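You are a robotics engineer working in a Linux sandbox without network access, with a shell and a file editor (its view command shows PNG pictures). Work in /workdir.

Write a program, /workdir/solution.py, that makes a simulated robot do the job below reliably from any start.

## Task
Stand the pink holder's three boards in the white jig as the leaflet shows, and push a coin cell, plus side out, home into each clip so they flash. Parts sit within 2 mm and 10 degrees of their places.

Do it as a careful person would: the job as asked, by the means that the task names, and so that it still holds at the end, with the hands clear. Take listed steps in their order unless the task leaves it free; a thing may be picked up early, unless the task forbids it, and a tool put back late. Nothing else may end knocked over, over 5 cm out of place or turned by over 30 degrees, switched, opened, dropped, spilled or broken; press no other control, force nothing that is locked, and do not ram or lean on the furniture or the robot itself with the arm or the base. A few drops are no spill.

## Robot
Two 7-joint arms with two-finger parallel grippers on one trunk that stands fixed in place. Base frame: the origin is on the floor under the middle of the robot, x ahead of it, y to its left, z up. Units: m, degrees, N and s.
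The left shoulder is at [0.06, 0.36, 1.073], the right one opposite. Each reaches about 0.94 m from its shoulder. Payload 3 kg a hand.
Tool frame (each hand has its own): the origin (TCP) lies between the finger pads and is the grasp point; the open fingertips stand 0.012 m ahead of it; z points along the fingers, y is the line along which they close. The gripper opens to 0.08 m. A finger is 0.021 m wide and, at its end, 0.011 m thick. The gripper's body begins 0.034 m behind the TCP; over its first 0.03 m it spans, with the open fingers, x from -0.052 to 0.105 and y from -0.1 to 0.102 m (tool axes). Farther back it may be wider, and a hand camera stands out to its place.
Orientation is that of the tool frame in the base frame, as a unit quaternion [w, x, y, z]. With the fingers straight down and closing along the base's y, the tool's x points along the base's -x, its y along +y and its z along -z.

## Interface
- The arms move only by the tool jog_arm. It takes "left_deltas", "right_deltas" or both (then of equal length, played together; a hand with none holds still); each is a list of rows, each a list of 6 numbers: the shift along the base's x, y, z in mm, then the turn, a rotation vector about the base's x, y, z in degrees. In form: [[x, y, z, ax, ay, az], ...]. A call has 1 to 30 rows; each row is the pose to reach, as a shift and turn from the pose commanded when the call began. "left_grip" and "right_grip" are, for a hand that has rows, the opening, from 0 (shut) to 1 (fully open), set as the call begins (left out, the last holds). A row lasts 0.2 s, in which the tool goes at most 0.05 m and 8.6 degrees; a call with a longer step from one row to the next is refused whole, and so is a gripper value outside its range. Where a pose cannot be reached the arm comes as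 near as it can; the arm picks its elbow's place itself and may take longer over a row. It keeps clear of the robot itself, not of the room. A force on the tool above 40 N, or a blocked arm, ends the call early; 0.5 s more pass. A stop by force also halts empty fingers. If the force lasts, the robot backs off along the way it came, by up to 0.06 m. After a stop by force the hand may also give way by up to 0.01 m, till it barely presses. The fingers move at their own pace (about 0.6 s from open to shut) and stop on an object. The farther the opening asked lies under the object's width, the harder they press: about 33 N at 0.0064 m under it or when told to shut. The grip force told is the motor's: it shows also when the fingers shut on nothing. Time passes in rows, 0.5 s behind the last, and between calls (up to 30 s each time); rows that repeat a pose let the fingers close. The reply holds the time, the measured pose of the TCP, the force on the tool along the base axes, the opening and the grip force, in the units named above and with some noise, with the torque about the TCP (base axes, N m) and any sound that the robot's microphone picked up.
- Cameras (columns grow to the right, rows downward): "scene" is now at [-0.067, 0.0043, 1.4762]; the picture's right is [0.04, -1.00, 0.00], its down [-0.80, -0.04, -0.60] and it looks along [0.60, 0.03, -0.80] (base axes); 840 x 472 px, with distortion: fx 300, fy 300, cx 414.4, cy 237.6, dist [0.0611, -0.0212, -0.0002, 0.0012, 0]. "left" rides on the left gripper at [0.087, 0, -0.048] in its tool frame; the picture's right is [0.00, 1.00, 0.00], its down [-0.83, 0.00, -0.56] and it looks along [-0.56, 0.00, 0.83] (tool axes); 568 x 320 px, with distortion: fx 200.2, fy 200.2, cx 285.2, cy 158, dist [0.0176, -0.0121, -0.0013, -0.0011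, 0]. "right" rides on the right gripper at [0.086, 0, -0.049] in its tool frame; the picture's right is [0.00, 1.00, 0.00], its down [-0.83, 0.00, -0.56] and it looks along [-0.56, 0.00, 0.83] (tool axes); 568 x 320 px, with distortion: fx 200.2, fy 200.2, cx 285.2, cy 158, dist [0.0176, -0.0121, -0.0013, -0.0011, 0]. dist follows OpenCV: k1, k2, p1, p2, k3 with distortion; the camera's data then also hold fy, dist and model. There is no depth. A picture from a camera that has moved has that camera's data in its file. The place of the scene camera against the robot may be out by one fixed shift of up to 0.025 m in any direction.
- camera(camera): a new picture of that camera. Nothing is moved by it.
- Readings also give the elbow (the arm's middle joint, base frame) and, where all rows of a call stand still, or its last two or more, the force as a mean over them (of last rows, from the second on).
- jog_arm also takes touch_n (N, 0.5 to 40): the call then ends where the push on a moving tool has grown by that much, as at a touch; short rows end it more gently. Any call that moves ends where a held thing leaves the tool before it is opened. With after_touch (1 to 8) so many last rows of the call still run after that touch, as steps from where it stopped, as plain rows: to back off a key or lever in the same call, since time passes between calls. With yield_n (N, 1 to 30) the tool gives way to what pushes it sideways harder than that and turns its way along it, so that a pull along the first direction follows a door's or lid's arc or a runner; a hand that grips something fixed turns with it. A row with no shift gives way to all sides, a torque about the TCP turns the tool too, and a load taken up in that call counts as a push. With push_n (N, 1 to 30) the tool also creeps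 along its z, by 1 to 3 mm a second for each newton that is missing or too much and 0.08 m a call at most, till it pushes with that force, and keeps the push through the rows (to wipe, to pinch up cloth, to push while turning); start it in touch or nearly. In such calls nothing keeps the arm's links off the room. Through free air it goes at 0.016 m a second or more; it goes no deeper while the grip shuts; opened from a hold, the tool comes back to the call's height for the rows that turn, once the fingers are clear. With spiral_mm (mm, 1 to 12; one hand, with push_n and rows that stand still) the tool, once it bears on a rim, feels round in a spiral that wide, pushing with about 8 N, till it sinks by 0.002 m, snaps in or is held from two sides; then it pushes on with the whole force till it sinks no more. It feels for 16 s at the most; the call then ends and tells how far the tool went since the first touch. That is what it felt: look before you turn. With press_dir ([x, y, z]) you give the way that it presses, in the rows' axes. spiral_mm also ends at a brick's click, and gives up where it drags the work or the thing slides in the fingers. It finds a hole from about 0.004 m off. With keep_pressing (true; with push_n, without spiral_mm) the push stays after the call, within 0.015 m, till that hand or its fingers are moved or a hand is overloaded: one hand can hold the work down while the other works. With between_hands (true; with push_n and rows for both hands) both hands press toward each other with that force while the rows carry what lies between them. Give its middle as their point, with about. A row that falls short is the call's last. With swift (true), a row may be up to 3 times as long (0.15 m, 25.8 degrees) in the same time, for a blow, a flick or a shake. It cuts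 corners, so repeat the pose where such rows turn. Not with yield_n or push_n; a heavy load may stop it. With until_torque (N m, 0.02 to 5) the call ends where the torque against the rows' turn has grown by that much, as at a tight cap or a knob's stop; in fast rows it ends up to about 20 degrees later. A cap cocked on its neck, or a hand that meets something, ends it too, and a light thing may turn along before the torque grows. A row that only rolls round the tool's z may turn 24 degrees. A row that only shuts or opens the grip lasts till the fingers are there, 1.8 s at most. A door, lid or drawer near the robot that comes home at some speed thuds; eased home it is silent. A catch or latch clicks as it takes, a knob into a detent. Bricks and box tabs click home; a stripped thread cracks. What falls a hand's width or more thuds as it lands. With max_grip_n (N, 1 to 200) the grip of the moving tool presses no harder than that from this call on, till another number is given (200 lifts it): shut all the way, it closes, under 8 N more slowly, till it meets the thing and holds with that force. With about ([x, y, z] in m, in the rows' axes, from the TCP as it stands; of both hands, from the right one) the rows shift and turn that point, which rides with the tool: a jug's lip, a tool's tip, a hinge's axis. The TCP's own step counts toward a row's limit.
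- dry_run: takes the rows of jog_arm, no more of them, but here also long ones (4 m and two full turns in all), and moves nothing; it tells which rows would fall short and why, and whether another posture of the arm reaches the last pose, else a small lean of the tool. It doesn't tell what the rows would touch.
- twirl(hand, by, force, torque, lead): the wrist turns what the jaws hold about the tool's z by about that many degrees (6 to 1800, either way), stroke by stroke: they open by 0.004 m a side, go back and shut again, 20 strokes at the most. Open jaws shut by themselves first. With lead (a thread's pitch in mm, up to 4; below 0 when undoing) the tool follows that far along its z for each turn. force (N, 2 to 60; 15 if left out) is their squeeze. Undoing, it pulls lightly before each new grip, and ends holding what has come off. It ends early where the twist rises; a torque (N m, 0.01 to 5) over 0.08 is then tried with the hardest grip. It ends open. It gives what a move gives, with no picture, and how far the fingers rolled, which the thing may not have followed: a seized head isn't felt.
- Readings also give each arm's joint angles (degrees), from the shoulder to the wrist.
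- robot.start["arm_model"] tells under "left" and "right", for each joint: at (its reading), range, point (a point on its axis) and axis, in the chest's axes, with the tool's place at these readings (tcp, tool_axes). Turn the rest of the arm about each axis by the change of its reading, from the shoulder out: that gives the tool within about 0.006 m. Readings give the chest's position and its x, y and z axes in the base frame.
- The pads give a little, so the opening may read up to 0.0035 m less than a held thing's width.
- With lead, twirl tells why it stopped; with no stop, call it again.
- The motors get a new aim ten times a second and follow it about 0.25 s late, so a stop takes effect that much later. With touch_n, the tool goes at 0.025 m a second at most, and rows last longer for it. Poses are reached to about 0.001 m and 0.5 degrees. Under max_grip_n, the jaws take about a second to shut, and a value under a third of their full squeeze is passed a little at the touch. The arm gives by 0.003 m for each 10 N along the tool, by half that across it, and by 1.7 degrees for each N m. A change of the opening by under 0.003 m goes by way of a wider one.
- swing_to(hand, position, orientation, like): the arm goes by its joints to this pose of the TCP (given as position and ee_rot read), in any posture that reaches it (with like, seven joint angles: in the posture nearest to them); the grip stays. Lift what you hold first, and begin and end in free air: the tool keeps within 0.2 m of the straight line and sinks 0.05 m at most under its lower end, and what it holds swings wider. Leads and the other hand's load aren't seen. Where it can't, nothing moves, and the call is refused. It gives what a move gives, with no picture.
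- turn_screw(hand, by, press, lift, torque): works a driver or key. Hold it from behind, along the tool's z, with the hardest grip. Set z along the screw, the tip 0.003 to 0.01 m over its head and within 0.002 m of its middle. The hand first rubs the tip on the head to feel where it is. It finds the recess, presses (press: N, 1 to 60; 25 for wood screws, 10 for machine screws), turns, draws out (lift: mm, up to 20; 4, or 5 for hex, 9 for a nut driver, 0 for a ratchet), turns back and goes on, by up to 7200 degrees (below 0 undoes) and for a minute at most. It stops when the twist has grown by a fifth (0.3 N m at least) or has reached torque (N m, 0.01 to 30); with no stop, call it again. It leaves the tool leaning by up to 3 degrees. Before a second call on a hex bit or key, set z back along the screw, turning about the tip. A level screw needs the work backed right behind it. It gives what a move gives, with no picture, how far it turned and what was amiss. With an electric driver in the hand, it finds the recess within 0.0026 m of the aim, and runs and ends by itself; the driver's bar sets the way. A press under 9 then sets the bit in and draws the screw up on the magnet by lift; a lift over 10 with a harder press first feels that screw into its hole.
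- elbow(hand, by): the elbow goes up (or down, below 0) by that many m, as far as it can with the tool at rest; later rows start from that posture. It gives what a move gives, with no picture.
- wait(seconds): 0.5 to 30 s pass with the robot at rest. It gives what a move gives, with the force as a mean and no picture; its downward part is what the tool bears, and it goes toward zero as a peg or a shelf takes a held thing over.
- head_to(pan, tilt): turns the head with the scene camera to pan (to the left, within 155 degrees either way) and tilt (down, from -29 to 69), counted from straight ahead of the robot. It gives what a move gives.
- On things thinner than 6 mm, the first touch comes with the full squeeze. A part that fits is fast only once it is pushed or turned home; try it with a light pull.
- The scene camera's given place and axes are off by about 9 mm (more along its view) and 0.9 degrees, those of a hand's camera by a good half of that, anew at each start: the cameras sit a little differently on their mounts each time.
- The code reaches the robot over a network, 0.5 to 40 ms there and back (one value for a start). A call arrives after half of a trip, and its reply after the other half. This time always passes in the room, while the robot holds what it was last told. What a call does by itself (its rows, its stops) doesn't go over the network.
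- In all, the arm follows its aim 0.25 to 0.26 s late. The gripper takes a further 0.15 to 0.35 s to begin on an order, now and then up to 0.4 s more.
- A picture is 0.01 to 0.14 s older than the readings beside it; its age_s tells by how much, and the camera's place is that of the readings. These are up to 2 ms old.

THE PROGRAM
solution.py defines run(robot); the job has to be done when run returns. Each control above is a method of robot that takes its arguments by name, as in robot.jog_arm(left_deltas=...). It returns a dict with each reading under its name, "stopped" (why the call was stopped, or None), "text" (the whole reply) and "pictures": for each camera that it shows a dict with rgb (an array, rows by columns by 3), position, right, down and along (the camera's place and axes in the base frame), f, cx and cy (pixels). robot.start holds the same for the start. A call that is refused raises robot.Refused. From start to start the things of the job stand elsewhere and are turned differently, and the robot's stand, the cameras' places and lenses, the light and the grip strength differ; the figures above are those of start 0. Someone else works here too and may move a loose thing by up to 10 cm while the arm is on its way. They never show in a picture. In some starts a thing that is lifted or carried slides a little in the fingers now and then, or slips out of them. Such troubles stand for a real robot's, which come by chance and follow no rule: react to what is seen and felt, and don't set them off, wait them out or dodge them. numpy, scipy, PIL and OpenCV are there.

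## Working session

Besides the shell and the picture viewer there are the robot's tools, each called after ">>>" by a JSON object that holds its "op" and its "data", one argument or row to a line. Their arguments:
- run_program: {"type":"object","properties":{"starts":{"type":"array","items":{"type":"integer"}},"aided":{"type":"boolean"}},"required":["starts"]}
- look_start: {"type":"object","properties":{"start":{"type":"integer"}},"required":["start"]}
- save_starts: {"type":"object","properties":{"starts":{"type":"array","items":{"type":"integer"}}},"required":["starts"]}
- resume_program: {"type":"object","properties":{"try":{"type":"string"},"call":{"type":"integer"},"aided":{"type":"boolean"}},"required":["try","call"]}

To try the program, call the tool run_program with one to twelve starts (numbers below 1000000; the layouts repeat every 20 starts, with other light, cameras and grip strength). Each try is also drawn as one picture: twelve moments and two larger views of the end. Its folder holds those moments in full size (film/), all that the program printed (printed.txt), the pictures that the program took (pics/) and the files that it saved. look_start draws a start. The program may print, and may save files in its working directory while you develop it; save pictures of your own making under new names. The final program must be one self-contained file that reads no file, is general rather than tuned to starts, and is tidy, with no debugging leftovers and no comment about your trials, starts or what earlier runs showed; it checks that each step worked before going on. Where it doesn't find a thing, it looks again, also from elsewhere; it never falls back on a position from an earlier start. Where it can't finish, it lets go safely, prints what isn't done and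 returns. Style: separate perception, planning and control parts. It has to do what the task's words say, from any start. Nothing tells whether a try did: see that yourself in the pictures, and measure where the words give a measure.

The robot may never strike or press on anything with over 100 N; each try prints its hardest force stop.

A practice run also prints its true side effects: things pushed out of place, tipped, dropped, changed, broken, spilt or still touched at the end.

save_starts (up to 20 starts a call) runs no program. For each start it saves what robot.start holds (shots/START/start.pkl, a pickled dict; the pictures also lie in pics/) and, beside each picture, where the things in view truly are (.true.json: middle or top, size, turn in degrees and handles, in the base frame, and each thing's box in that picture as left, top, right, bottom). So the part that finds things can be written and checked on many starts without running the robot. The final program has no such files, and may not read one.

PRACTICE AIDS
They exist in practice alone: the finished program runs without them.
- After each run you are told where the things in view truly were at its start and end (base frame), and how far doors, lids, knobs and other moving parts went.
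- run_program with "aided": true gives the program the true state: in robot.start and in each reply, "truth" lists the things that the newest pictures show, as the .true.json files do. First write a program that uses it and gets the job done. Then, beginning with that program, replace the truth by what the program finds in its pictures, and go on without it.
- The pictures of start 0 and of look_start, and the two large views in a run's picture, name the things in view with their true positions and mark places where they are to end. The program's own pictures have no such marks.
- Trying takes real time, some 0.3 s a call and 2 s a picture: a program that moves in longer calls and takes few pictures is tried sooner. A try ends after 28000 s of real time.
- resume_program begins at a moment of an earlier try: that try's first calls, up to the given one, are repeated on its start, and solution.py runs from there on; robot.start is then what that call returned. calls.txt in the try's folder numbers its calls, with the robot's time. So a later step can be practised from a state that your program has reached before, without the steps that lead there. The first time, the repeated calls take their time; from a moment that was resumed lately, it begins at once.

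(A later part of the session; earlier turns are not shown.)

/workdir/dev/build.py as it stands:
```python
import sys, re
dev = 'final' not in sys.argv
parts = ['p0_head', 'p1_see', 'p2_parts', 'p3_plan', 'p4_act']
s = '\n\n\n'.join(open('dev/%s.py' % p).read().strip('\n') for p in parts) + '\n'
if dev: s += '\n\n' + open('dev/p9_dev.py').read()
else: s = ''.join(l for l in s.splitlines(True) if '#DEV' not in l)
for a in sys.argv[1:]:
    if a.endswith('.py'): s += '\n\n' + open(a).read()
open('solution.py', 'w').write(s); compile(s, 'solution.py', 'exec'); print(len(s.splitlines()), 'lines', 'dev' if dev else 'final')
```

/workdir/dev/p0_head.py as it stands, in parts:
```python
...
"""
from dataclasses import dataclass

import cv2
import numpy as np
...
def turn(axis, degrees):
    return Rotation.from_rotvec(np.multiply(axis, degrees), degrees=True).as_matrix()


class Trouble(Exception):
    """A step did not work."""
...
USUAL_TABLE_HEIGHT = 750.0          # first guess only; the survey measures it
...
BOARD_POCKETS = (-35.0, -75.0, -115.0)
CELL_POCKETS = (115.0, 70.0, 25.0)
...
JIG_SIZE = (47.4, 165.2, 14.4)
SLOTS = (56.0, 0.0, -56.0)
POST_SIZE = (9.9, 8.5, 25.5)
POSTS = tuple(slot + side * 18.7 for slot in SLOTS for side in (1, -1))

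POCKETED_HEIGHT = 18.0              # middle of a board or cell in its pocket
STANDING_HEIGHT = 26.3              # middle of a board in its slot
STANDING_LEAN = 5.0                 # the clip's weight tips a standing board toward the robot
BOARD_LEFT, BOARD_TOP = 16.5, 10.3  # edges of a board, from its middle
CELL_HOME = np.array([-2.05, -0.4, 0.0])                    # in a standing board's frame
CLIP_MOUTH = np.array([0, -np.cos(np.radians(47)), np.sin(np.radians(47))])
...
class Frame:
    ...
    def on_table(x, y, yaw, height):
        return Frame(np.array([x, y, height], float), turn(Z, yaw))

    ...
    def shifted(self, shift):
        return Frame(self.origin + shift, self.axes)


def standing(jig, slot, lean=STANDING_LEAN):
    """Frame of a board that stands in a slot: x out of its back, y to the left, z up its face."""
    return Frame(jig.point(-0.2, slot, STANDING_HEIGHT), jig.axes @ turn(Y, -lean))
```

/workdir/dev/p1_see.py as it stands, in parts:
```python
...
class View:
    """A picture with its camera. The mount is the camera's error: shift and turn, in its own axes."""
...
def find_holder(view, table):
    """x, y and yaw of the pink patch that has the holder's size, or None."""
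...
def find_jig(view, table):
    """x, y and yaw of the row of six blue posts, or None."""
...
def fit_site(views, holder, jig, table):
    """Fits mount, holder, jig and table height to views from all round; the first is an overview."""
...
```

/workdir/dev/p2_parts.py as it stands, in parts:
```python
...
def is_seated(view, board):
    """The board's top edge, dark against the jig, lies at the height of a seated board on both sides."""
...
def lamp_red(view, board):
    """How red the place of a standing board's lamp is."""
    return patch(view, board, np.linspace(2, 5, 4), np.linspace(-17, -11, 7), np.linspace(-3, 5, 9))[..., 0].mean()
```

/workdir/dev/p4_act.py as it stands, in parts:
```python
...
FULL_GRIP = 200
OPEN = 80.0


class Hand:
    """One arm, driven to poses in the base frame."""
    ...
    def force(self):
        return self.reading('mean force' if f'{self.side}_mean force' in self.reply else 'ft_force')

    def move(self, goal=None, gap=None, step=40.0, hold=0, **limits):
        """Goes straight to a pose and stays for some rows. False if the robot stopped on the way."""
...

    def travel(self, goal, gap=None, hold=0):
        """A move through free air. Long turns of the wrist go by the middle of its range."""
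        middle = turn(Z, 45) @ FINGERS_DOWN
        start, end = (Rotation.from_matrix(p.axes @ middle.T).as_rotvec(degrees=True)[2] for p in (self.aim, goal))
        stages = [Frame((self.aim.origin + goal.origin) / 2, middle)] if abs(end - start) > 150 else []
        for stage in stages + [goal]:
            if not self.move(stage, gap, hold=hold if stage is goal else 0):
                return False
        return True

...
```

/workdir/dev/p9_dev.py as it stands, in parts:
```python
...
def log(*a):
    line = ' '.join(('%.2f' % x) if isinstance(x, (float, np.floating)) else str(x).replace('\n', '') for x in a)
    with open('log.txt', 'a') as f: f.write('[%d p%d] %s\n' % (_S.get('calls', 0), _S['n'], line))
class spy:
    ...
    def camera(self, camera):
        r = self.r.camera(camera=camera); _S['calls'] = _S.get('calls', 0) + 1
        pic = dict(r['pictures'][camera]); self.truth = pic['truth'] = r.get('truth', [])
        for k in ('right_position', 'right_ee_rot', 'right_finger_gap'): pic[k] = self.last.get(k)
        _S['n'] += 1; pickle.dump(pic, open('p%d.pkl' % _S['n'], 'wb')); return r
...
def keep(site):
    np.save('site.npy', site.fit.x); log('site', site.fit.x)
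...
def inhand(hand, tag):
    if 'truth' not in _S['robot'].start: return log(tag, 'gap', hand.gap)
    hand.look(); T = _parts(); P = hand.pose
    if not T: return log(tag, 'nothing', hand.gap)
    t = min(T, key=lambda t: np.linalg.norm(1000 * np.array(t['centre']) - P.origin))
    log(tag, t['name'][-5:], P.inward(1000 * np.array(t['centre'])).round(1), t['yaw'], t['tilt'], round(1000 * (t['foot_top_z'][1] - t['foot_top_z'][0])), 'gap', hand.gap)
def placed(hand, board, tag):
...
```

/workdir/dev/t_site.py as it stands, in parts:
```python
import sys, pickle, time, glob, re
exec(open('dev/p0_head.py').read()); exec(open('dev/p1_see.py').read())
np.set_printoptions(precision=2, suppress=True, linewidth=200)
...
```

```bash
cd /workdir; cat > dev/p3_plan.py <<'E'
# ======================================================================================
# Planning: poses of the tool
# ======================================================================================

FINGERS_DOWN = np.diag([-1.0, 1.0, -1.0])
FINGERTIP, FINGER_WIDTH = 11.8, 21.0
GRIP = 15.0             # height of the TCP over the middle of a board or cell that it holds
LIFT = 37.0             # takes a part clear of its neighbours and of the jig
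SAFE_HEIGHT = 290.0     # over the table; clears all that stands on it
SETTING_LEAN = 7.0      # keeps the gripper's body off the leaflet behind the jig
PINCH_LEVEL = 4.0       # the fingertip that backs a board ends this far over the board's middle


def tool(frame, point, yaw=0.0, pitch=0.0, roll=0.0):
    """Fingers down at a point of a frame; at yaw 0 they close along its y, the camera on the near side."""
    return Frame(frame.point(*point), frame.axes @ turn(X, roll) @ turn(Y, pitch) @ turn(Z, yaw) @ FINGERS_DOWN)


def drawn_back(pose, distance):
    return Frame(pose.point(0, 0, -distance), pose.axes)


def parking_pose(holder):
    """For the left hand, out of the right one's way."""
    return Frame(np.array([420, holder.origin[1] + 500, holder.origin[2] + SAFE_HEIGHT + 40]), FINGERS_DOWN)


def high_poses(holder):
    return [tool(holder, (x, y, SAFE_HEIGHT)) for x, y in ((40, 0), (-10, -80), (40, 80))]


def overview_poses(holder):
    return [tool(holder, point) for point in ((35, 0, 180), (25, -25, 160), (25, 25, 200))]


def survey_poses(holder):
    """Views from all round, so that an error of the camera's mount shows as such."""
    return [tool(holder, (65, 0, 105)),
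            tool(holder, (40, 0, 100), pitch=25),
            tool(holder, (30, 0, 100), pitch=-25),
            tool(holder, (45, 40, 100), yaw=-90),
            tool(holder, (50, 30, 110), roll=22),
            tool(holder, (50, -30, 110), roll=-22),
            tool(holder, (28, 0, 105), yaw=180),
            tool(holder, (45, -40, 100), yaw=90)]


def board_face_poses(holder, pocket):
    """The sides of a pocketed board (along y), each with a pose that shows it."""
    return [(side, tool(holder, (0, pocket + side * off, 65), yaw=-90 * side))
            for off in (-10, 10) for side in (-1, 1)]


def cell_face_poses(holder, pocket):
    """The sides of a pocketed cell (along x), each with a pose that shows it."""
    return [(side, tool(holder, (side * 10, pocket + off, 55), yaw=90 + 90 * side, pitch=15 * side))
            for off in (0, 25) for side in (-1, 1)]


def board_grip_pose(holder, pocket, clip_side):
    """The grip that has the clip toward the robot once the hand is at yaw 90."""
    return tool(holder, (0, pocket, POCKETED_HEIGHT + GRIP), yaw=90 - 90 * clip_side)


def cell_grip_pose(holder, pocket, plus_side):
    """The grip that has the plus side toward the robot once the hand is at yaw 90."""
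    return tool(holder, (0, pocket, POCKETED_HEIGHT + GRIP), yaw=-90 * plus_side)


def board_set_pose(jig, slot, height, shift=0.0):
    """The held board this far over its seat, and shifted this far away from the robot."""
    return tool(standing(jig, slot, SETTING_LEAN), (shift - 1.0, 0, GRIP - 0.5 + height), yaw=90)


def cell_feed_pose(board, way, clearance):
    """The held cell this far out along the clip's mouth, and this far off the board's face."""
    middle = CELL_HOME + way * CLIP_MOUTH + 0.3 * np.cross(CLIP_MOUTH, X) - clearance * X
    return drawn_back(tool(board, middle, yaw=90, pitch=-1), GRIP)


def pinch_pose(board, gap, right_level, standoff):
    """The left finger backs the board's left edge while the right one bears on the cell's rim.

    The hand is yawed so that the right finger passes the standoff in front of the board's
    middle plane, and rolled so that its tip is at right_level.
    """
    roll = -np.degrees(np.arcsin((right_level - PINCH_LEVEL) / gap))
    across, closing, ahead = (turn(X, roll) @ turn(Z, -12) @ FINGERS_DOWN).T
    left_tip = np.array([0, BOARD_LEFT - 1, PINCH_LEVEL])
    right_corner = left_tip - closing * gap - across * FINGER_WIDTH / 2
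    point = left_tip - closing * gap / 2 - ahead * FINGERTIP
    return tool(board, point - across * (standoff + right_corner[0]) / across[0], yaw=-12, roll=roll)


def stroke_start_level(gap):
    """Where the right fingertip meets the rim of a cell that leaves this gap between the fingers."""
    return np.clip(1.5 * (gap - 25.7) + 3, 3, 7)


def seat_check_poses(jig, slot):
    return [tool(jig, (22, slot, 88), pitch=-10), tool(jig, (15, slot + 15, 90), pitch=-10)]


def lamp_check_pose(jig):
    """The lamps are on the boards' backs."""
    return tool(jig, (-65, 0, 80), yaw=180)
E
python - <<'E'
s=open('dev/p4_act.py').read()
s=s[:s.index('    def travel(')]+'''    def carry(self, goal, **options):
        """A move that nothing should stop."""
        if not self.move(goal, **options):
            raise Trouble(self.reply['stopped'].split(';')[0])

    def travel(self, goal, gap=None, hold=0):
        """A long move through free air. Wide turns of the wrist go by the middle of its range."""
        middle = turn(Z, 45) @ FINGERS_DOWN
        start, end = (Rotation.from_matrix(pose.axes @ middle.T).as_rotvec(degrees=True)[2]
                      for pose in (self.aim, goal))
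        if abs(end - start) > 150:
            self.carry(Frame((self.aim.origin + goal.origin) / 2, middle), gap=gap)
        self.carry(goal, gap=gap, hold=hold)

    def settle(self, goal, step=5.0, tolerance=0.5):
        """Goes to a pose and takes out the error that friction in the joints leaves."""
        for _ in range(5):
            self.carry(goal, step=step, hold=1)
            error = self.pose.origin - goal.origin
            if abs(error).max() < tolerance:
                return
            self.aim = self.aim.shifted(0.55 * np.clip(error, -2, 2))

    def shut(self, force=FULL_GRIP):
        self.move(gap=0, hold=8, max_grip_n=force)

    def open(self, gap):
        for _ in range(3):
            self.move(gap=gap, hold=4)
            if self.gap > gap - 1.5:
                return
        raise Trouble('the fingers do not open')

    def look(self, pose=None):
        if pose is not None:
            self.travel(pose, gap=OPEN, hold=2)
        return View(self.robot.camera(camera=self.side)['pictures'][self.side], self.mount)


# ---- Finding the work

def scene_views(robot):
    yield View(robot.start['pictures']['scene'])
    for pan, tilt in ((0, 55), (25, 50), (-25, 50), (0, 35), (50, 45), (-50, 45)):
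        robot.head_to(pan=pan, tilt=tilt)
        yield View(robot.camera(camera='scene')['pictures']['scene'])


def search_holder(robot, hand, idle):
    """Rough place of the holder: seen from the head, then confirmed by the hand from high up."""
    for view in scene_views(robot):
        found = find_holder(view, USUAL_TABLE_HEIGHT)
        if found is None or not (200 < found[0] < 650 and -450 < found[1] < 300):
            continue
        rough = Frame.on_table(*found, USUAL_TABLE_HEIGHT)
        idle.travel(parking_pose(rough))
        for pose in high_poses(rough):
            closer = find_holder(hand.look(pose), USUAL_TABLE_HEIGHT)
            log('rough', found, closer)  #DEV
            if closer is not None and np.linalg.norm((closer - found)[:2]) < 70:
                return Frame.on_table(*closer, USUAL_TABLE_HEIGHT)
    raise Trouble('the holder is nowhere to be seen within reach')


def survey(hand, rough):
    """Measures holder, jig and the hand camera's mount."""
    table = rough.origin[2]
    problem = Trouble('holder and jig do not show together')
    for pose in overview_poses(rough):
        overview = hand.look(pose)
        holder, jig = find_holder(overview, table), find_jig(overview, table)
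        log('overview', holder, jig)  #DEV
        if holder is None or jig is None or np.linalg.norm(holder[:2] - rough.origin[:2]) > 30:
            continue
        views = [hand.look(pose) for pose in survey_poses(Frame.on_table(*holder, table))]
        try:
            return fit_site([overview] + views, holder, jig, table)
        except Trouble as trouble:
            problem = trouble
    raise problem


# ---- Taking parts from the holder

@dataclass
class Kind:
    """How to see which way round a part lies in its pocket, and how to hold it."""
    face_poses: Callable
    shows_mark: Callable
    grip_pose: Callable
    opening: float
    held_gaps: tuple

    def fits(self, gap):
        return self.held_gaps[0] < gap < self.held_gaps[1]


BOARD = Kind(board_face_poses, shows_clip, board_grip_pose, 16.0, (3.5, 7.5))
CELL = Kind(cell_face_poses, shows_plus, cell_grip_pose, 12.0, (0.8, 3.5))


def find_grip(hand, holder, pocket, kind):
    for side, pose in kind.face_poses(holder, pocket):
        if kind.shows_mark(hand.look(pose), holder, pocket, side):
            return kind.grip_pose(holder, pocket, side)
    raise Trouble('it does not show in its pocket')


def take(hand, grip, kind):
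    hand.travel(drawn_back(grip, LIFT), gap=kind.opening)
    hand.settle(grip, step=10)
    hand.shut()
    inhand(hand, 'grip')  #DEV
    if not kind.fits(hand.gap):
        hand.open(kind.opening)
        raise Trouble('the fingers did not get hold of it')
    hand.carry(drawn_back(grip, LIFT), step=10, hold=1)
    if not kind.fits(hand.gap):
        raise Trouble('it slipped from the fingers')


def back_out(hand, grip, kind):
    """Rises clear. A part that is still held goes back into its pocket, which sets it straight."""
    hand.move(drawn_back(hand.aim, 25), step=5, hold=1)
    if kind.fits(hand.gap):
        hand.travel(drawn_back(grip, LIFT))
        hand.settle(drawn_back(grip, 18))
        hand.move(drawn_back(grip, 2), step=2, touch_n=5)
        hand.open(kind.opening)
        hand.move(drawn_back(grip, LIFT), step=10)


def transfer(hand, holder, pocket, kind, deliver):
    """Takes a part from its pocket and delivers it, starting afresh after a mishap."""
    mishaps = []
    while len(mishaps) < 3:
        try:
            grip = find_grip(hand, holder, pocket, kind)
        except Trouble as trouble:
            mishaps.append(trouble)
            break
        try:
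            take(hand, grip, kind)
            deliver()
            return
        except Trouble as trouble:
            log('mishap', trouble)  #DEV
            mishaps.append(trouble)
            back_out(hand, grip, kind)
    raise Trouble('; then '.join(map(str, mishaps)))


# ---- Standing a board

def seen_seated(hand, jig, slot):
    return any(is_seated(hand.look(pose), standing(jig, slot)) for pose in seat_check_poses(jig, slot))


def enter_slot(hand, jig, slot):
    """Feels for the grooves with the board's lower edge; gives the shift at which it went in."""
    for shift in (0.0, -0.9, 0.9, -1.8, 1.8):
        hand.settle(board_set_pose(jig, slot, 15, shift))
        inhand(hand, 'over')  #DEV
        hand.carry(board_set_pose(jig, slot, 7.5, shift), step=1.5, hold=3)
        log('down', shift, hand.pose.origin - hand.aim.origin, hand.force)  #DEV
        if hand.force[2] < 4:
            return shift
    raise Trouble('it does not go into the slot')


def set_board(hand, jig, slot):
    # The last stretch is slow: the leaflet may have been put within the gripper's sweep.
    hand.travel(board_set_pose(jig, slot, 26, -35))
    hand.carry(board_set_pose(jig, slot, 26), step=5)
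    shift = enter_slot(hand, jig, slot)
    hand.carry(board_set_pose(jig, slot, 3.5, shift), step=1.5, hold=3)
    log('deep', hand.pose.origin - hand.aim.origin, hand.force)  #DEV
    if not BOARD.fits(hand.gap):
        raise Trouble('it slipped from the fingers')
    hand.open(BOARD.opening)
    hand.carry(board_set_pose(jig, slot, 26), step=10)
    seated = seen_seated(hand, jig, slot)
    placed(hand, standing(jig, slot), 'stood')  #DEV
    if not seated:
        hand.travel(board_set_pose(jig, slot, 30), gap=BOARD.opening)
        hand.move(board_set_pose(jig, slot, 3), step=3, hold=1)
        hand.shut()
        raise Trouble('it did not sit down in the slot')


# ---- Fitting a cell

def feed_cell(hand, board):
    """Lays the cell against the board's face, slides it into the clip's mouth and leaves it there."""
    hand.travel(cell_feed_pose(board, 38, 3))
    hand.settle(cell_feed_pose(board, 22, 3))
    inhand(hand, 'over')  #DEV
    if not CELL.fits(hand.gap):
        raise Trouble('it slipped from the fingers')
    hand.carry(cell_feed_pose(board, 22, -0.4), hold=1)
    hand.carry(cell_feed_pose(board, 17, -0.4), step=1)
    for clearance in (0.7, 1.6, -0.6, -1.4, 0.7):
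        hand.carry(cell_feed_pose(board, 14, clearance), step=1, hold=3)
        short = (hand.pose.origin - hand.aim.origin) @ board.axes @ CLIP_MOUTH
        push = hand.force @ board.axes @ CLIP_MOUTH
        log('in', clearance, short, push)  #DEV
        if short < 2 or push < 3:
            break
    else:
        hand.carry(cell_feed_pose(board, 24, 1), step=2)
        raise Trouble("it does not go into the clip's mouth")
    if clearance != 0.7:
        hand.carry(cell_feed_pose(board, 14, 0.7), hold=1)
    hand.open(8)
    hand.carry(drawn_back(hand.aim, 22), step=5)


def press_cell(hand, board, standoff):
    """Works the cell home in strokes: pinch it against the board, then roll the finger down its rim.

    The gap between the fingers tells how far the cell still stands out.
    """
    gap = 31.0
    hand.travel(drawn_back(pinch_pose(board, gap, stroke_start_level(gap), standoff), 35), gap=43)
    placed(hand, board, 'rest')  #DEV
    for _ in range(10):
        hand.settle(pinch_pose(board, gap, stroke_start_level(gap), standoff), tolerance=0.7)
        hand.shut(PINCH_GRIP)
        pinched = hand.gap
        if pinched > HOME_GAP - 1:
            hand.move(pinch_pose(board, pinched - 1.5, -0.5, standoff), step=0.5, hold=2)
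        gap = hand.gap
        log('stroke', pinched, gap, hand.force)  #DEV
        hand.open(max(gap, HOME_GAP) + 7)
        if pinched < HOME_GAP and gap < HOME_GAP + 0.4:
            break
    hand.carry(drawn_back(hand.aim, 40), step=10)
    placed(hand, board, 'home')  #DEV


def seen_flashing(hand, jig, slots):
    """Those of the slots whose board is seen both lit and dark."""
    view, levels = hand.look(lamp_check_pose(jig)), []
    for pause in (0.5, 0.7, 0.5, 0.9, 0.6, 0.5, 0.8, 0.5, 1.1, 0.6, 0.5, None):
        levels.append([lamp_red(view, standing(jig, slot)) for slot in slots])
        blinks = np.ptp(levels, axis=0) > 0.25 * np.max(levels, axis=0)
        if blinks.all() or pause is None:
            break
        hand.robot.wait(seconds=pause)
        view = hand.look()
    log('lamps', np.array(levels).T)  #DEV
    return [slot for slot, blink in zip(slots, blinks) if blink]


def make_flash(hand, jig, slot):
    for standoff in (1.4, 0.6, 2.2):
        press_cell(hand, standing(jig, slot), standoff)
        if seen_flashing(hand, jig, [slot]):
            return
    raise Trouble('the board does not flash')


# ---- The job

def work(robot, hand, undone):
    """Does the job, striking from undone what has been seen to be done and noting why the rest is not."""
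    site = survey(hand, search_holder(robot, hand, Hand(robot, 'left')))
    hand.mount = site.mount
    keep(site)  #DEV
    holder, jig = site.holder, site.jig

    for name, pocket, slot in zip(SLOT_NAMES, BOARD_POCKETS, SLOTS):
        try:
            transfer(hand, holder, pocket, BOARD, lambda: set_board(hand, jig, slot))
            del undone[f'{name} board']
        except Trouble as trouble:
            undone[f'{name} board'] = trouble

    for name, pocket, slot in zip(SLOT_NAMES, CELL_POCKETS, SLOTS):
        try:
            if f'{name} board' in undone:
                raise Trouble('its board does not stand')
            transfer(hand, holder, pocket, CELL, lambda: feed_cell(hand, standing(jig, slot)))
            make_flash(hand, jig, slot)
            del undone[f'{name} cell']
        except Trouble as trouble:
            undone[f'{name} cell'] = trouble

    flashing = seen_flashing(hand, jig, SLOTS)
    for name, slot in zip(SLOT_NAMES, SLOTS):
        if slot not in flashing:
            undone.setdefault(f'{name} cell', 'its board does not flash at the end')
        if not seen_seated(hand, jig, slot):
            undone.setdefault(f'{name} board', 'it is not seated at the end')


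def retire(hand):
    """Lets go and rises clear of the work."""
    if hand.gap < 8:
        hand.move(hand.aim.shifted(-60 * Z), step=3, touch_n=4)
        hand.move(gap=16, hold=4)
    rise = USUAL_TABLE_HEIGHT + SAFE_HEIGHT - hand.aim.origin[2]
    hand.move(hand.aim.shifted(max(rise, 0) * np.array([-0.2, 0, 1])))


def run(robot):
    robot = spy(robot)  #DEV
    hand = Hand(robot, 'right')
    undone = {f'{name} {part}': 'not begun' for part in ('board', 'cell') for name in SLOT_NAMES}
    try:
        work(robot, hand, undone)
    except (Trouble, robot.Refused) as trouble:
        print(f'Stopped: {trouble}.')
    retire(hand)
    for part, reason in undone.items():
        print(f'Not done: {part} ({reason}).')
    if not undone:
        print('Done: three boards stand in the jig and flash.')
'''
s=s.replace("OPEN = 80.0\n","PINCH_GRIP = 5\nOPEN = 80.0\nHOME_GAP = 26.2         # between the pinching fingers when a cell is home\n")
open('dev/p4_act.py','w').write(s)
s=open('dev/p0_head.py').read()
s=s.replace("from dataclasses import dataclass\n","from dataclasses import dataclass\nfrom typing import Callable\n").replace("SLOTS = (56.0, 0.0, -56.0)\n","SLOTS = (56.0, 0.0, -56.0)\nSLOT_NAMES = ('left', 'middle', 'right')\n").replace("STANDING_LEAN = 5.0                 # the clip's weight tips a standing board toward the robot","STANDING_LEAN = 5.0                 # a standing board leans toward its clip by the slot's play")
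open('dev/p0_head.py','w').write(s)
E
python dev/build.py
```

```text
923 lines dev
```

>>> {"op": "run_program", "data": {
  "starts": [12,19,20,22,24,25],
  "aided": true
}}

```text
start 12: the program ran to its end; ended at 440 s after 252 calls; force stops 0; side effects: none; picture: runs/051_start12/film.png
truly, at the start (base frame, m): flasher board middle [0.36, 0.13, 0.768], turned 0.0 degrees; fresh coin cell middle [0.36, 0.28, 0.768], turned -90.0 degrees; flasher board middle [0.36, 0.091, 0.768], turned -180.0 degrees; fresh coin cell middle [0.36, 0.235, 0.768], turned -90.0 degrees; flasher board middle [0.36, 0.05, 0.768], turned 0.0 degrees; fresh coin cell middle [0.36, 0.19, 0.768], turned -90.0 degrees; leaflet middle [0.621, 0.165, 0.883], turned -90.0 degrees; strip of 11 circuit boards middle [0.744, 0.518, 0.774], turned 87.0 degrees; strip of 13 circuit boards middle [0.766, 0.483, 0.777], turned 74.0 degrees; parts tray middle [0.81, 0.09, 0.767], turned 87.0 degrees; strip of 14 circuit boards middle [0.772, 0.414, 0.753], turned -93.0 degrees; strip of 14 circuit boards middle [0.779, 0.491, 0.766], turned -91.0 degrees; strip of 13 circuit boards middle [0.787, 0.454, 0.765], turned -94.0 degrees; strip of 13 circuit boards middle [0.785, 0.443, 0.759], turned 88.0 degrees; strip of 14 circuit boards middle [0.771, 0.519, 0.762], turned 94.0 degrees; plug charger middle [0.565, 0.735, 0.762], turned 105.0 degrees
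truly, at the end (base frame, m): flasher board middle [0.453, 0.221, 0.776], turned -90.0 degrees; fresh coin cell middle [0.452, 0.221, 0.777], turned -89.0 degrees; flasher board middle [0.453, 0.165, 0.776], turned -90.0 degrees; fresh coin cell middle [0.452, 0.166, 0.776], turned -90.0 degrees; flasher board middle [0.453, 0.109, 0.776], turned -90.0 degrees; fresh coin cell middle [0.452, 0.109, 0.777], turned -90.0 degrees; leaflet middle [0.621, 0.165, 0.883], turned -90.0 degrees; plug charger middle [0.565, 0.735, 0.762], turned 105.0 degrees; strip of 9 circuit boards middle [0.714, 0.705, 0.757], turned 107.0 degrees
Done: three boards stand in the jig and flash.

start 19: the program ran to its end; ended at 444 s after 264 calls; force stops 0; side effects: none; picture: runs/051_start19/film.png
truly, at the start (base frame, m): flasher board middle [0.31, 0.03, 0.768], turned 0.0 degrees; fresh coin cell middle [0.31, 0.18, 0.768], turned -90.0 degrees; flasher board middle [0.31, -0.009, 0.768], turned -180.0 degrees; fresh coin cell middle [0.31, 0.135, 0.768], turned -90.0 degrees; flasher board middle [0.31, -0.05, 0.768], turned 0.0 degrees; fresh coin cell middle [0.31, 0.09, 0.768], turned -90.0 degrees; leaflet middle [0.571, 0.065, 0.883], turned -90.0 degrees; strip of 13 circuit boards middle [0.716, 0.383, 0.777], turned 74.0 degrees; strip of 14 circuit boards middle [0.722, 0.314, 0.753], turned -93.0 degrees; strip of 13 circuit boards middle [0.737, 0.354, 0.765], turned -94.0 degrees; strip of 11 circuit boards middle [0.695, 0.418, 0.774], turned 87.0 degrees; strip of 13 circuit boards middle [0.735, 0.343, 0.759], turned 88.0 degrees; strip of 14 circuit boards middle [0.729, 0.391, 0.766], turned -91.0 degrees; strip of 14 circuit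 boards middle [0.742, 0.35, 0.753], turned -92.0 degrees; strip of 14 circuit boards middle [0.74, 0.385, 0.759], turned 91.0 degrees; strip of 14 circuit boards middle [0.721, 0.419, 0.762], turned 94.0 degrees
truly, at the end (base frame, m): flasher board middle [0.403, 0.122, 0.776], turned -90.0 degrees; fresh coin cell middle [0.402, 0.122, 0.776], turned -88.0 degrees; flasher board middle [0.403, 0.065, 0.776], turned -90.0 degrees; fresh coin cell middle [0.402, 0.065, 0.777], turned -90.0 degrees; flasher board middle [0.403, 0.009, 0.776], turned -90.0 degrees; fresh coin cell middle [0.403, 0.009, 0.777], turned -90.0 degrees; leaflet middle [0.571, 0.065, 0.883], turned -90.0 degrees; plug charger middle [0.515, 0.635, 0.762], turned 105.0 degrees; strip of 9 circuit boards middle [0.664, 0.605, 0.757], turned 107.0 degrees; strip of 9 circuit boards middle [0.68, 0.535, 0.753], turned 100.0 degrees; strip of 11 circuit boards middle [0.699, 0.533, 0.766], turned 120.0 degrees; strip of 8 circuit boards middle [0.695, 0.568, 0.757], turned -77.0 degrees; strip of 12 circuit boards middle [0.69, 0.589, 0.753], turned -77.0 degrees; strip of 10 circuit boards middle [0.699, 0.542, 0.759], turned -78.0 degrees; strip of 11 circuit boards middle [0.695, 0.418, 0.774], turned 87.0 degrees; strip of 14 circuit boards middle [0.723, 0.449, 0.767], turned -82.0 degrees
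Done: three boards stand in the jig and flash.

start 20: the program ran to its end; ended at 437 s after 264 calls; force stops 0; side effects: none; picture: runs/051_start20/film.png
truly, at the start (base frame, m): flasher board middle [0.41, -0.02, 0.768], turned 0.0 degrees; fresh coin cell middle [0.41, 0.13, 0.768], turned -90.0 degrees; flasher board middle [0.41, -0.059, 0.768], turned -180.0 degrees; fresh coin cell middle [0.41, 0.085, 0.768], turned -90.0 degrees; flasher board middle [0.41, -0.1, 0.768], turned 0.0 degrees; fresh coin cell middle [0.41, 0.04, 0.768], turned -90.0 degrees; leaflet middle [0.671, 0.015, 0.883], turned -90.0 degrees; strip of 14 circuit boards middle [0.822, 0.264, 0.753], turned -93.0 degrees; strip of 13 circuit boards middle [0.816, 0.333, 0.777], turned 74.0 degrees; strip of 13 circuit boards middle [0.837, 0.304, 0.765], turned -94.0 degrees; strip of 13 circuit boards middle [0.835, 0.293, 0.759], turned 88.0 degrees; strip of 11 circuit boards middle [0.795, 0.368, 0.774], turned 87.0 degrees; strip of 14 circuit boards middle [0.829, 0.341, 0.766], turned -91.0 degrees; strip of 14 circuit boards middle [0.843, 0.3, 0.753], turned -92.0 degrees; strip of 14 circuit boards middle [0.84, 0.335, 0.759], turned 91.0 degrees; strip of 14 circuit boards middle [0.821, 0.369, 0.762], turned 94.0 degrees
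truly, at the end (base frame, m): flasher board middle [0.503, 0.071, 0.776], turned -90.0 degrees; fresh coin cell middle [0.502, 0.072, 0.776], turned -90.0 degrees; flasher board middle [0.503, 0.015, 0.776], turned -90.0 degrees; fresh coin cell middle [0.502, 0.015, 0.777], turned -90.0 degrees; flasher board middle [0.503, -0.041, 0.776], turned -90.0 degrees; fresh coin cell middle [0.502, -0.042, 0.777], turned -90.0 degrees; leaflet middle [0.671, 0.015, 0.883], turned -90.0 degrees; plug charger middle [0.615, 0.585, 0.762], turned 105.0 degrees
Done: three boards stand in the jig and flash.

start 22: the program ran to its end; ended at 413 s after 250 calls; force stops 0; side effects: none; picture: runs/051_start22/film.png
truly, at the start (base frame, m): flasher board middle [0.31, 0.03, 0.768], turned 0.0 degrees; fresh coin cell middle [0.31, 0.18, 0.768], turned -90.0 degrees; flasher board middle [0.31, -0.009, 0.768], turned -180.0 degrees; fresh coin cell middle [0.31, 0.135, 0.768], turned -90.0 degrees; flasher board middle [0.31, -0.05, 0.768], turned 0.0 degrees; fresh coin cell middle [0.31, 0.09, 0.768], turned -90.0 degrees; leaflet middle [0.556, 0.061, 0.883], turned -91.0 degrees; strip of 14 circuit boards middle [0.722, 0.314, 0.753], turned -93.0 degrees; strip of 13 circuit boards middle [0.716, 0.383, 0.777], turned 74.0 degrees; strip of 13 circuit boards middle [0.737, 0.354, 0.765], turned -94.0 degrees; strip of 13 circuit boards middle [0.735, 0.343, 0.759], turned 88.0 degrees; strip of 14 circuit boards middle [0.742, 0.35, 0.753], turned -92.0 degrees; strip of 14 circuit boards middle [0.729, 0.391, 0.766], turned -91.0 degrees; strip of 11 circuit boards middle [0.695, 0.418, 0.774], turned 87.0 degrees; strip of 14 circuit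 boards middle [0.74, 0.385, 0.759], turned 91.0 degrees; strip of 15 circuit boards middle [0.742, 0.392, 0.753], turned -89.0 degrees
truly, at the end (base frame, m): flasher board middle [0.403, 0.121, 0.776], turned -90.0 degrees; fresh coin cell middle [0.402, 0.12, 0.777], turned -89.0 degrees; flasher board middle [0.403, 0.065, 0.776], turned -90.0 degrees; fresh coin cell middle [0.402, 0.065, 0.777], turned -89.0 degrees; flasher board middle [0.403, 0.009, 0.776], turned -90.0 degrees; fresh coin cell middle [0.402, 0.009, 0.777], turned -88.0 degrees; leaflet middle [0.55, 0.084, 0.883], turned -85.0 degrees; plug charger middle [0.515, 0.635, 0.762], turned 105.0 degrees; strip of 9 circuit boards middle [0.664, 0.605, 0.757], turned 107.0 degrees; strip of 9 circuit boards middle [0.68, 0.535, 0.753], turned 100.0 degrees; strip of 11 circuit boards middle [0.699, 0.533, 0.766], turned 120.0 degrees; strip of 8 circuit boards middle [0.695, 0.568, 0.757], turned -77.0 degrees; strip of 12 circuit boards middle [0.69, 0.589, 0.753], turned -77.0 degrees; strip of 10 circuit boards middle [0.699, 0.542, 0.759], turned -78.0 degrees; strip of 11 circuit boards middle [0.695, 0.418, 0.774], turned 87.0 degrees; strip of 14 circuit boards middle [0.723, 0.449, 0.767], turned -82.0 degrees
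Done: three boards stand in the jig and flash.

start 24: the program ran to its end; ended at 452 s after 272 calls; force stops 0; side effects: none; picture: runs/051_start24/film.png
truly, at the start (base frame, m): flasher board middle [0.36, 0.03, 0.768], turned 0.0 degrees; fresh coin cell middle [0.36, 0.18, 0.768], turned -90.0 degrees; flasher board middle [0.36, -0.009, 0.768], turned -180.0 degrees; fresh coin cell middle [0.36, 0.135, 0.768], turned -90.0 degrees; flasher board middle [0.36, -0.05, 0.768], turned 0.0 degrees; fresh coin cell middle [0.36, 0.09, 0.768], turned -90.0 degrees; leaflet middle [0.594, 0.063, 0.883], turned -89.0 degrees; strip of 13 circuit boards middle [0.766, 0.383, 0.777], turned 74.0 degrees; strip of 14 circuit boards middle [0.772, 0.314, 0.753], turned -93.0 degrees; strip of 13 circuit boards middle [0.787, 0.354, 0.765], turned -94.0 degrees; strip of 13 circuit boards middle [0.785, 0.343, 0.759], turned 88.0 degrees; strip of 11 circuit boards middle [0.745, 0.418, 0.774], turned 87.0 degrees; strip of 14 circuit boards middle [0.779, 0.391, 0.766], turned -91.0 degrees; strip of 14 circuit boards middle [0.792, 0.35, 0.753], turned -92.0 degrees; strip of 14 circuit boards middle [0.79, 0.385, 0.759], turned 91.0 degrees; strip of 14 circuit boards middle [0.771, 0.419, 0.762], turned 94.0 degrees
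truly, at the end (base frame, m): flasher board middle [0.453, 0.121, 0.776], turned -90.0 degrees; fresh coin cell middle [0.452, 0.121, 0.776], turned -88.0 degrees; flasher board middle [0.453, 0.065, 0.776], turned -90.0 degrees; fresh coin cell middle [0.452, 0.065, 0.777], turned -88.0 degrees; flasher board middle [0.453, 0.009, 0.776], turned -90.0 degrees; fresh coin cell middle [0.452, 0.01, 0.776], turned -90.0 degrees; leaflet middle [0.594, 0.063, 0.883], turned -89.0 degrees; plug charger middle [0.565, 0.635, 0.762], turned 105.0 degrees; strip of 9 circuit boards middle [0.714, 0.605, 0.757], turned 107.0 degrees
Done: three boards stand in the jig and flash.

start 25: the program ran to its end; ended at 456 s after 277 calls; force stops 0; side effects: none; picture: runs/051_start25/film.png
truly, at the start (base frame, m): flasher board middle [0.36, 0.08, 0.768], turned 0.0 degrees; fresh coin cell middle [0.36, 0.23, 0.768], turned -90.0 degrees; flasher board middle [0.36, 0.04, 0.768], turned -180.0 degrees; fresh coin cell middle [0.36, 0.185, 0.768], turned -90.0 degrees; flasher board middle [0.36, 0.0, 0.768], turned 0.0 degrees; fresh coin cell middle [0.36, 0.14, 0.768], turned -90.0 degrees; leaflet middle [0.621, 0.115, 0.883], turned -90.0 degrees; parts tray middle [0.81, 0.04, 0.767], turned 87.0 degrees; strip of 14 circuit boards middle [0.772, 0.364, 0.753], turned -93.0 degrees; strip of 13 circuit boards middle [0.766, 0.433, 0.777], turned 74.0 degrees; strip of 11 circuit boards middle [0.745, 0.468, 0.774], turned 87.0 degrees; strip of 13 circuit boards middle [0.787, 0.404, 0.765], turned -94.0 degrees; strip of 13 circuit boards middle [0.785, 0.393, 0.759], turned 88.0 degrees
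truly, at the end (base frame, m): flasher board middle [0.453, 0.171, 0.776], turned -90.0 degrees; fresh coin cell middle [0.452, 0.172, 0.777], turned -90.0 degrees; flasher board middle [0.453, 0.115, 0.776], turned -90.0 degrees; fresh coin cell middle [0.452, 0.115, 0.777], turned -88.0 degrees; flasher board middle [0.453, 0.059, 0.776], turned -90.0 degrees; fresh coin cell middle [0.452, 0.059, 0.776], turned -88.0 degrees; leaflet middle [0.621, 0.115, 0.883], turned -90.0 degrees; plug charger middle [0.565, 0.685, 0.762], turned 105.0 degrees; strip of 9 circuit boards middle [0.714, 0.654, 0.757], turned 107.0 degrees
Done: three boards stand in the jig and flash.
```

```bash
cd /workdir && ls && ls runs | tail -10 && wc -l dev/*.py && cat dev/build.py
```

```text
ba.py
ba2.py
ba3.py
ba4.py
ba5.py
ctl.py
dbg.py
dev
geo.py
mont.py
pics
rect.py
runs
shots
solution.py
start0
tmp
050_start20
050_start21
050_start22
050_start23
051_start12
051_start19
051_start20
051_start22
051_start24
051_start25
  122 dev/base.py
    9 dev/build.py
   74 dev/lib.py
   13 dev/mont.py
   91 dev/p0_head.py
  256 dev/p1_see.py
   52 dev/p2_parts.py
  106 dev/p3_plan.py
  371 dev/p4_act.py
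   40 dev/p9_dev.py
    9 dev/t_a.py
   14 dev/t_all.py
    6 dev/t_cache.py
   18 dev/t_col.py
   42 dev/t_dims.py
   21 dev/t_faces.py
   12 dev/t_faces2.py
   13 dev/t_leaf.py
   17 dev/t_marks.py
    8 dev/t_scene.py
   11 dev/t_site.py
    9 dev/t_stood.py
 1314 total
import sys, re
dev = 'final' not in sys.argv
parts = ['p0_head', 'p1_see', 'p2_parts', 'p3_plan', 'p4_act']
s = '\n\n\n'.join(open('dev/%s.py' % p).read().strip('\n') for p in parts) + '\n'
if dev: s += '\n\n' + open('dev/p9_dev.py').read()
else: s = ''.join(l for l in s.splitlines(True) if '#DEV' not in l)
for a in sys.argv[1:]:
    if a.endswith('.py'): s += '\n\n' + open(a).read()
open('solution.py', 'w').write(s); compile(s, 'solution.py', 'exec'); print(len(s.splitlines()), 'lines', 'dev' if dev else 'final')
```

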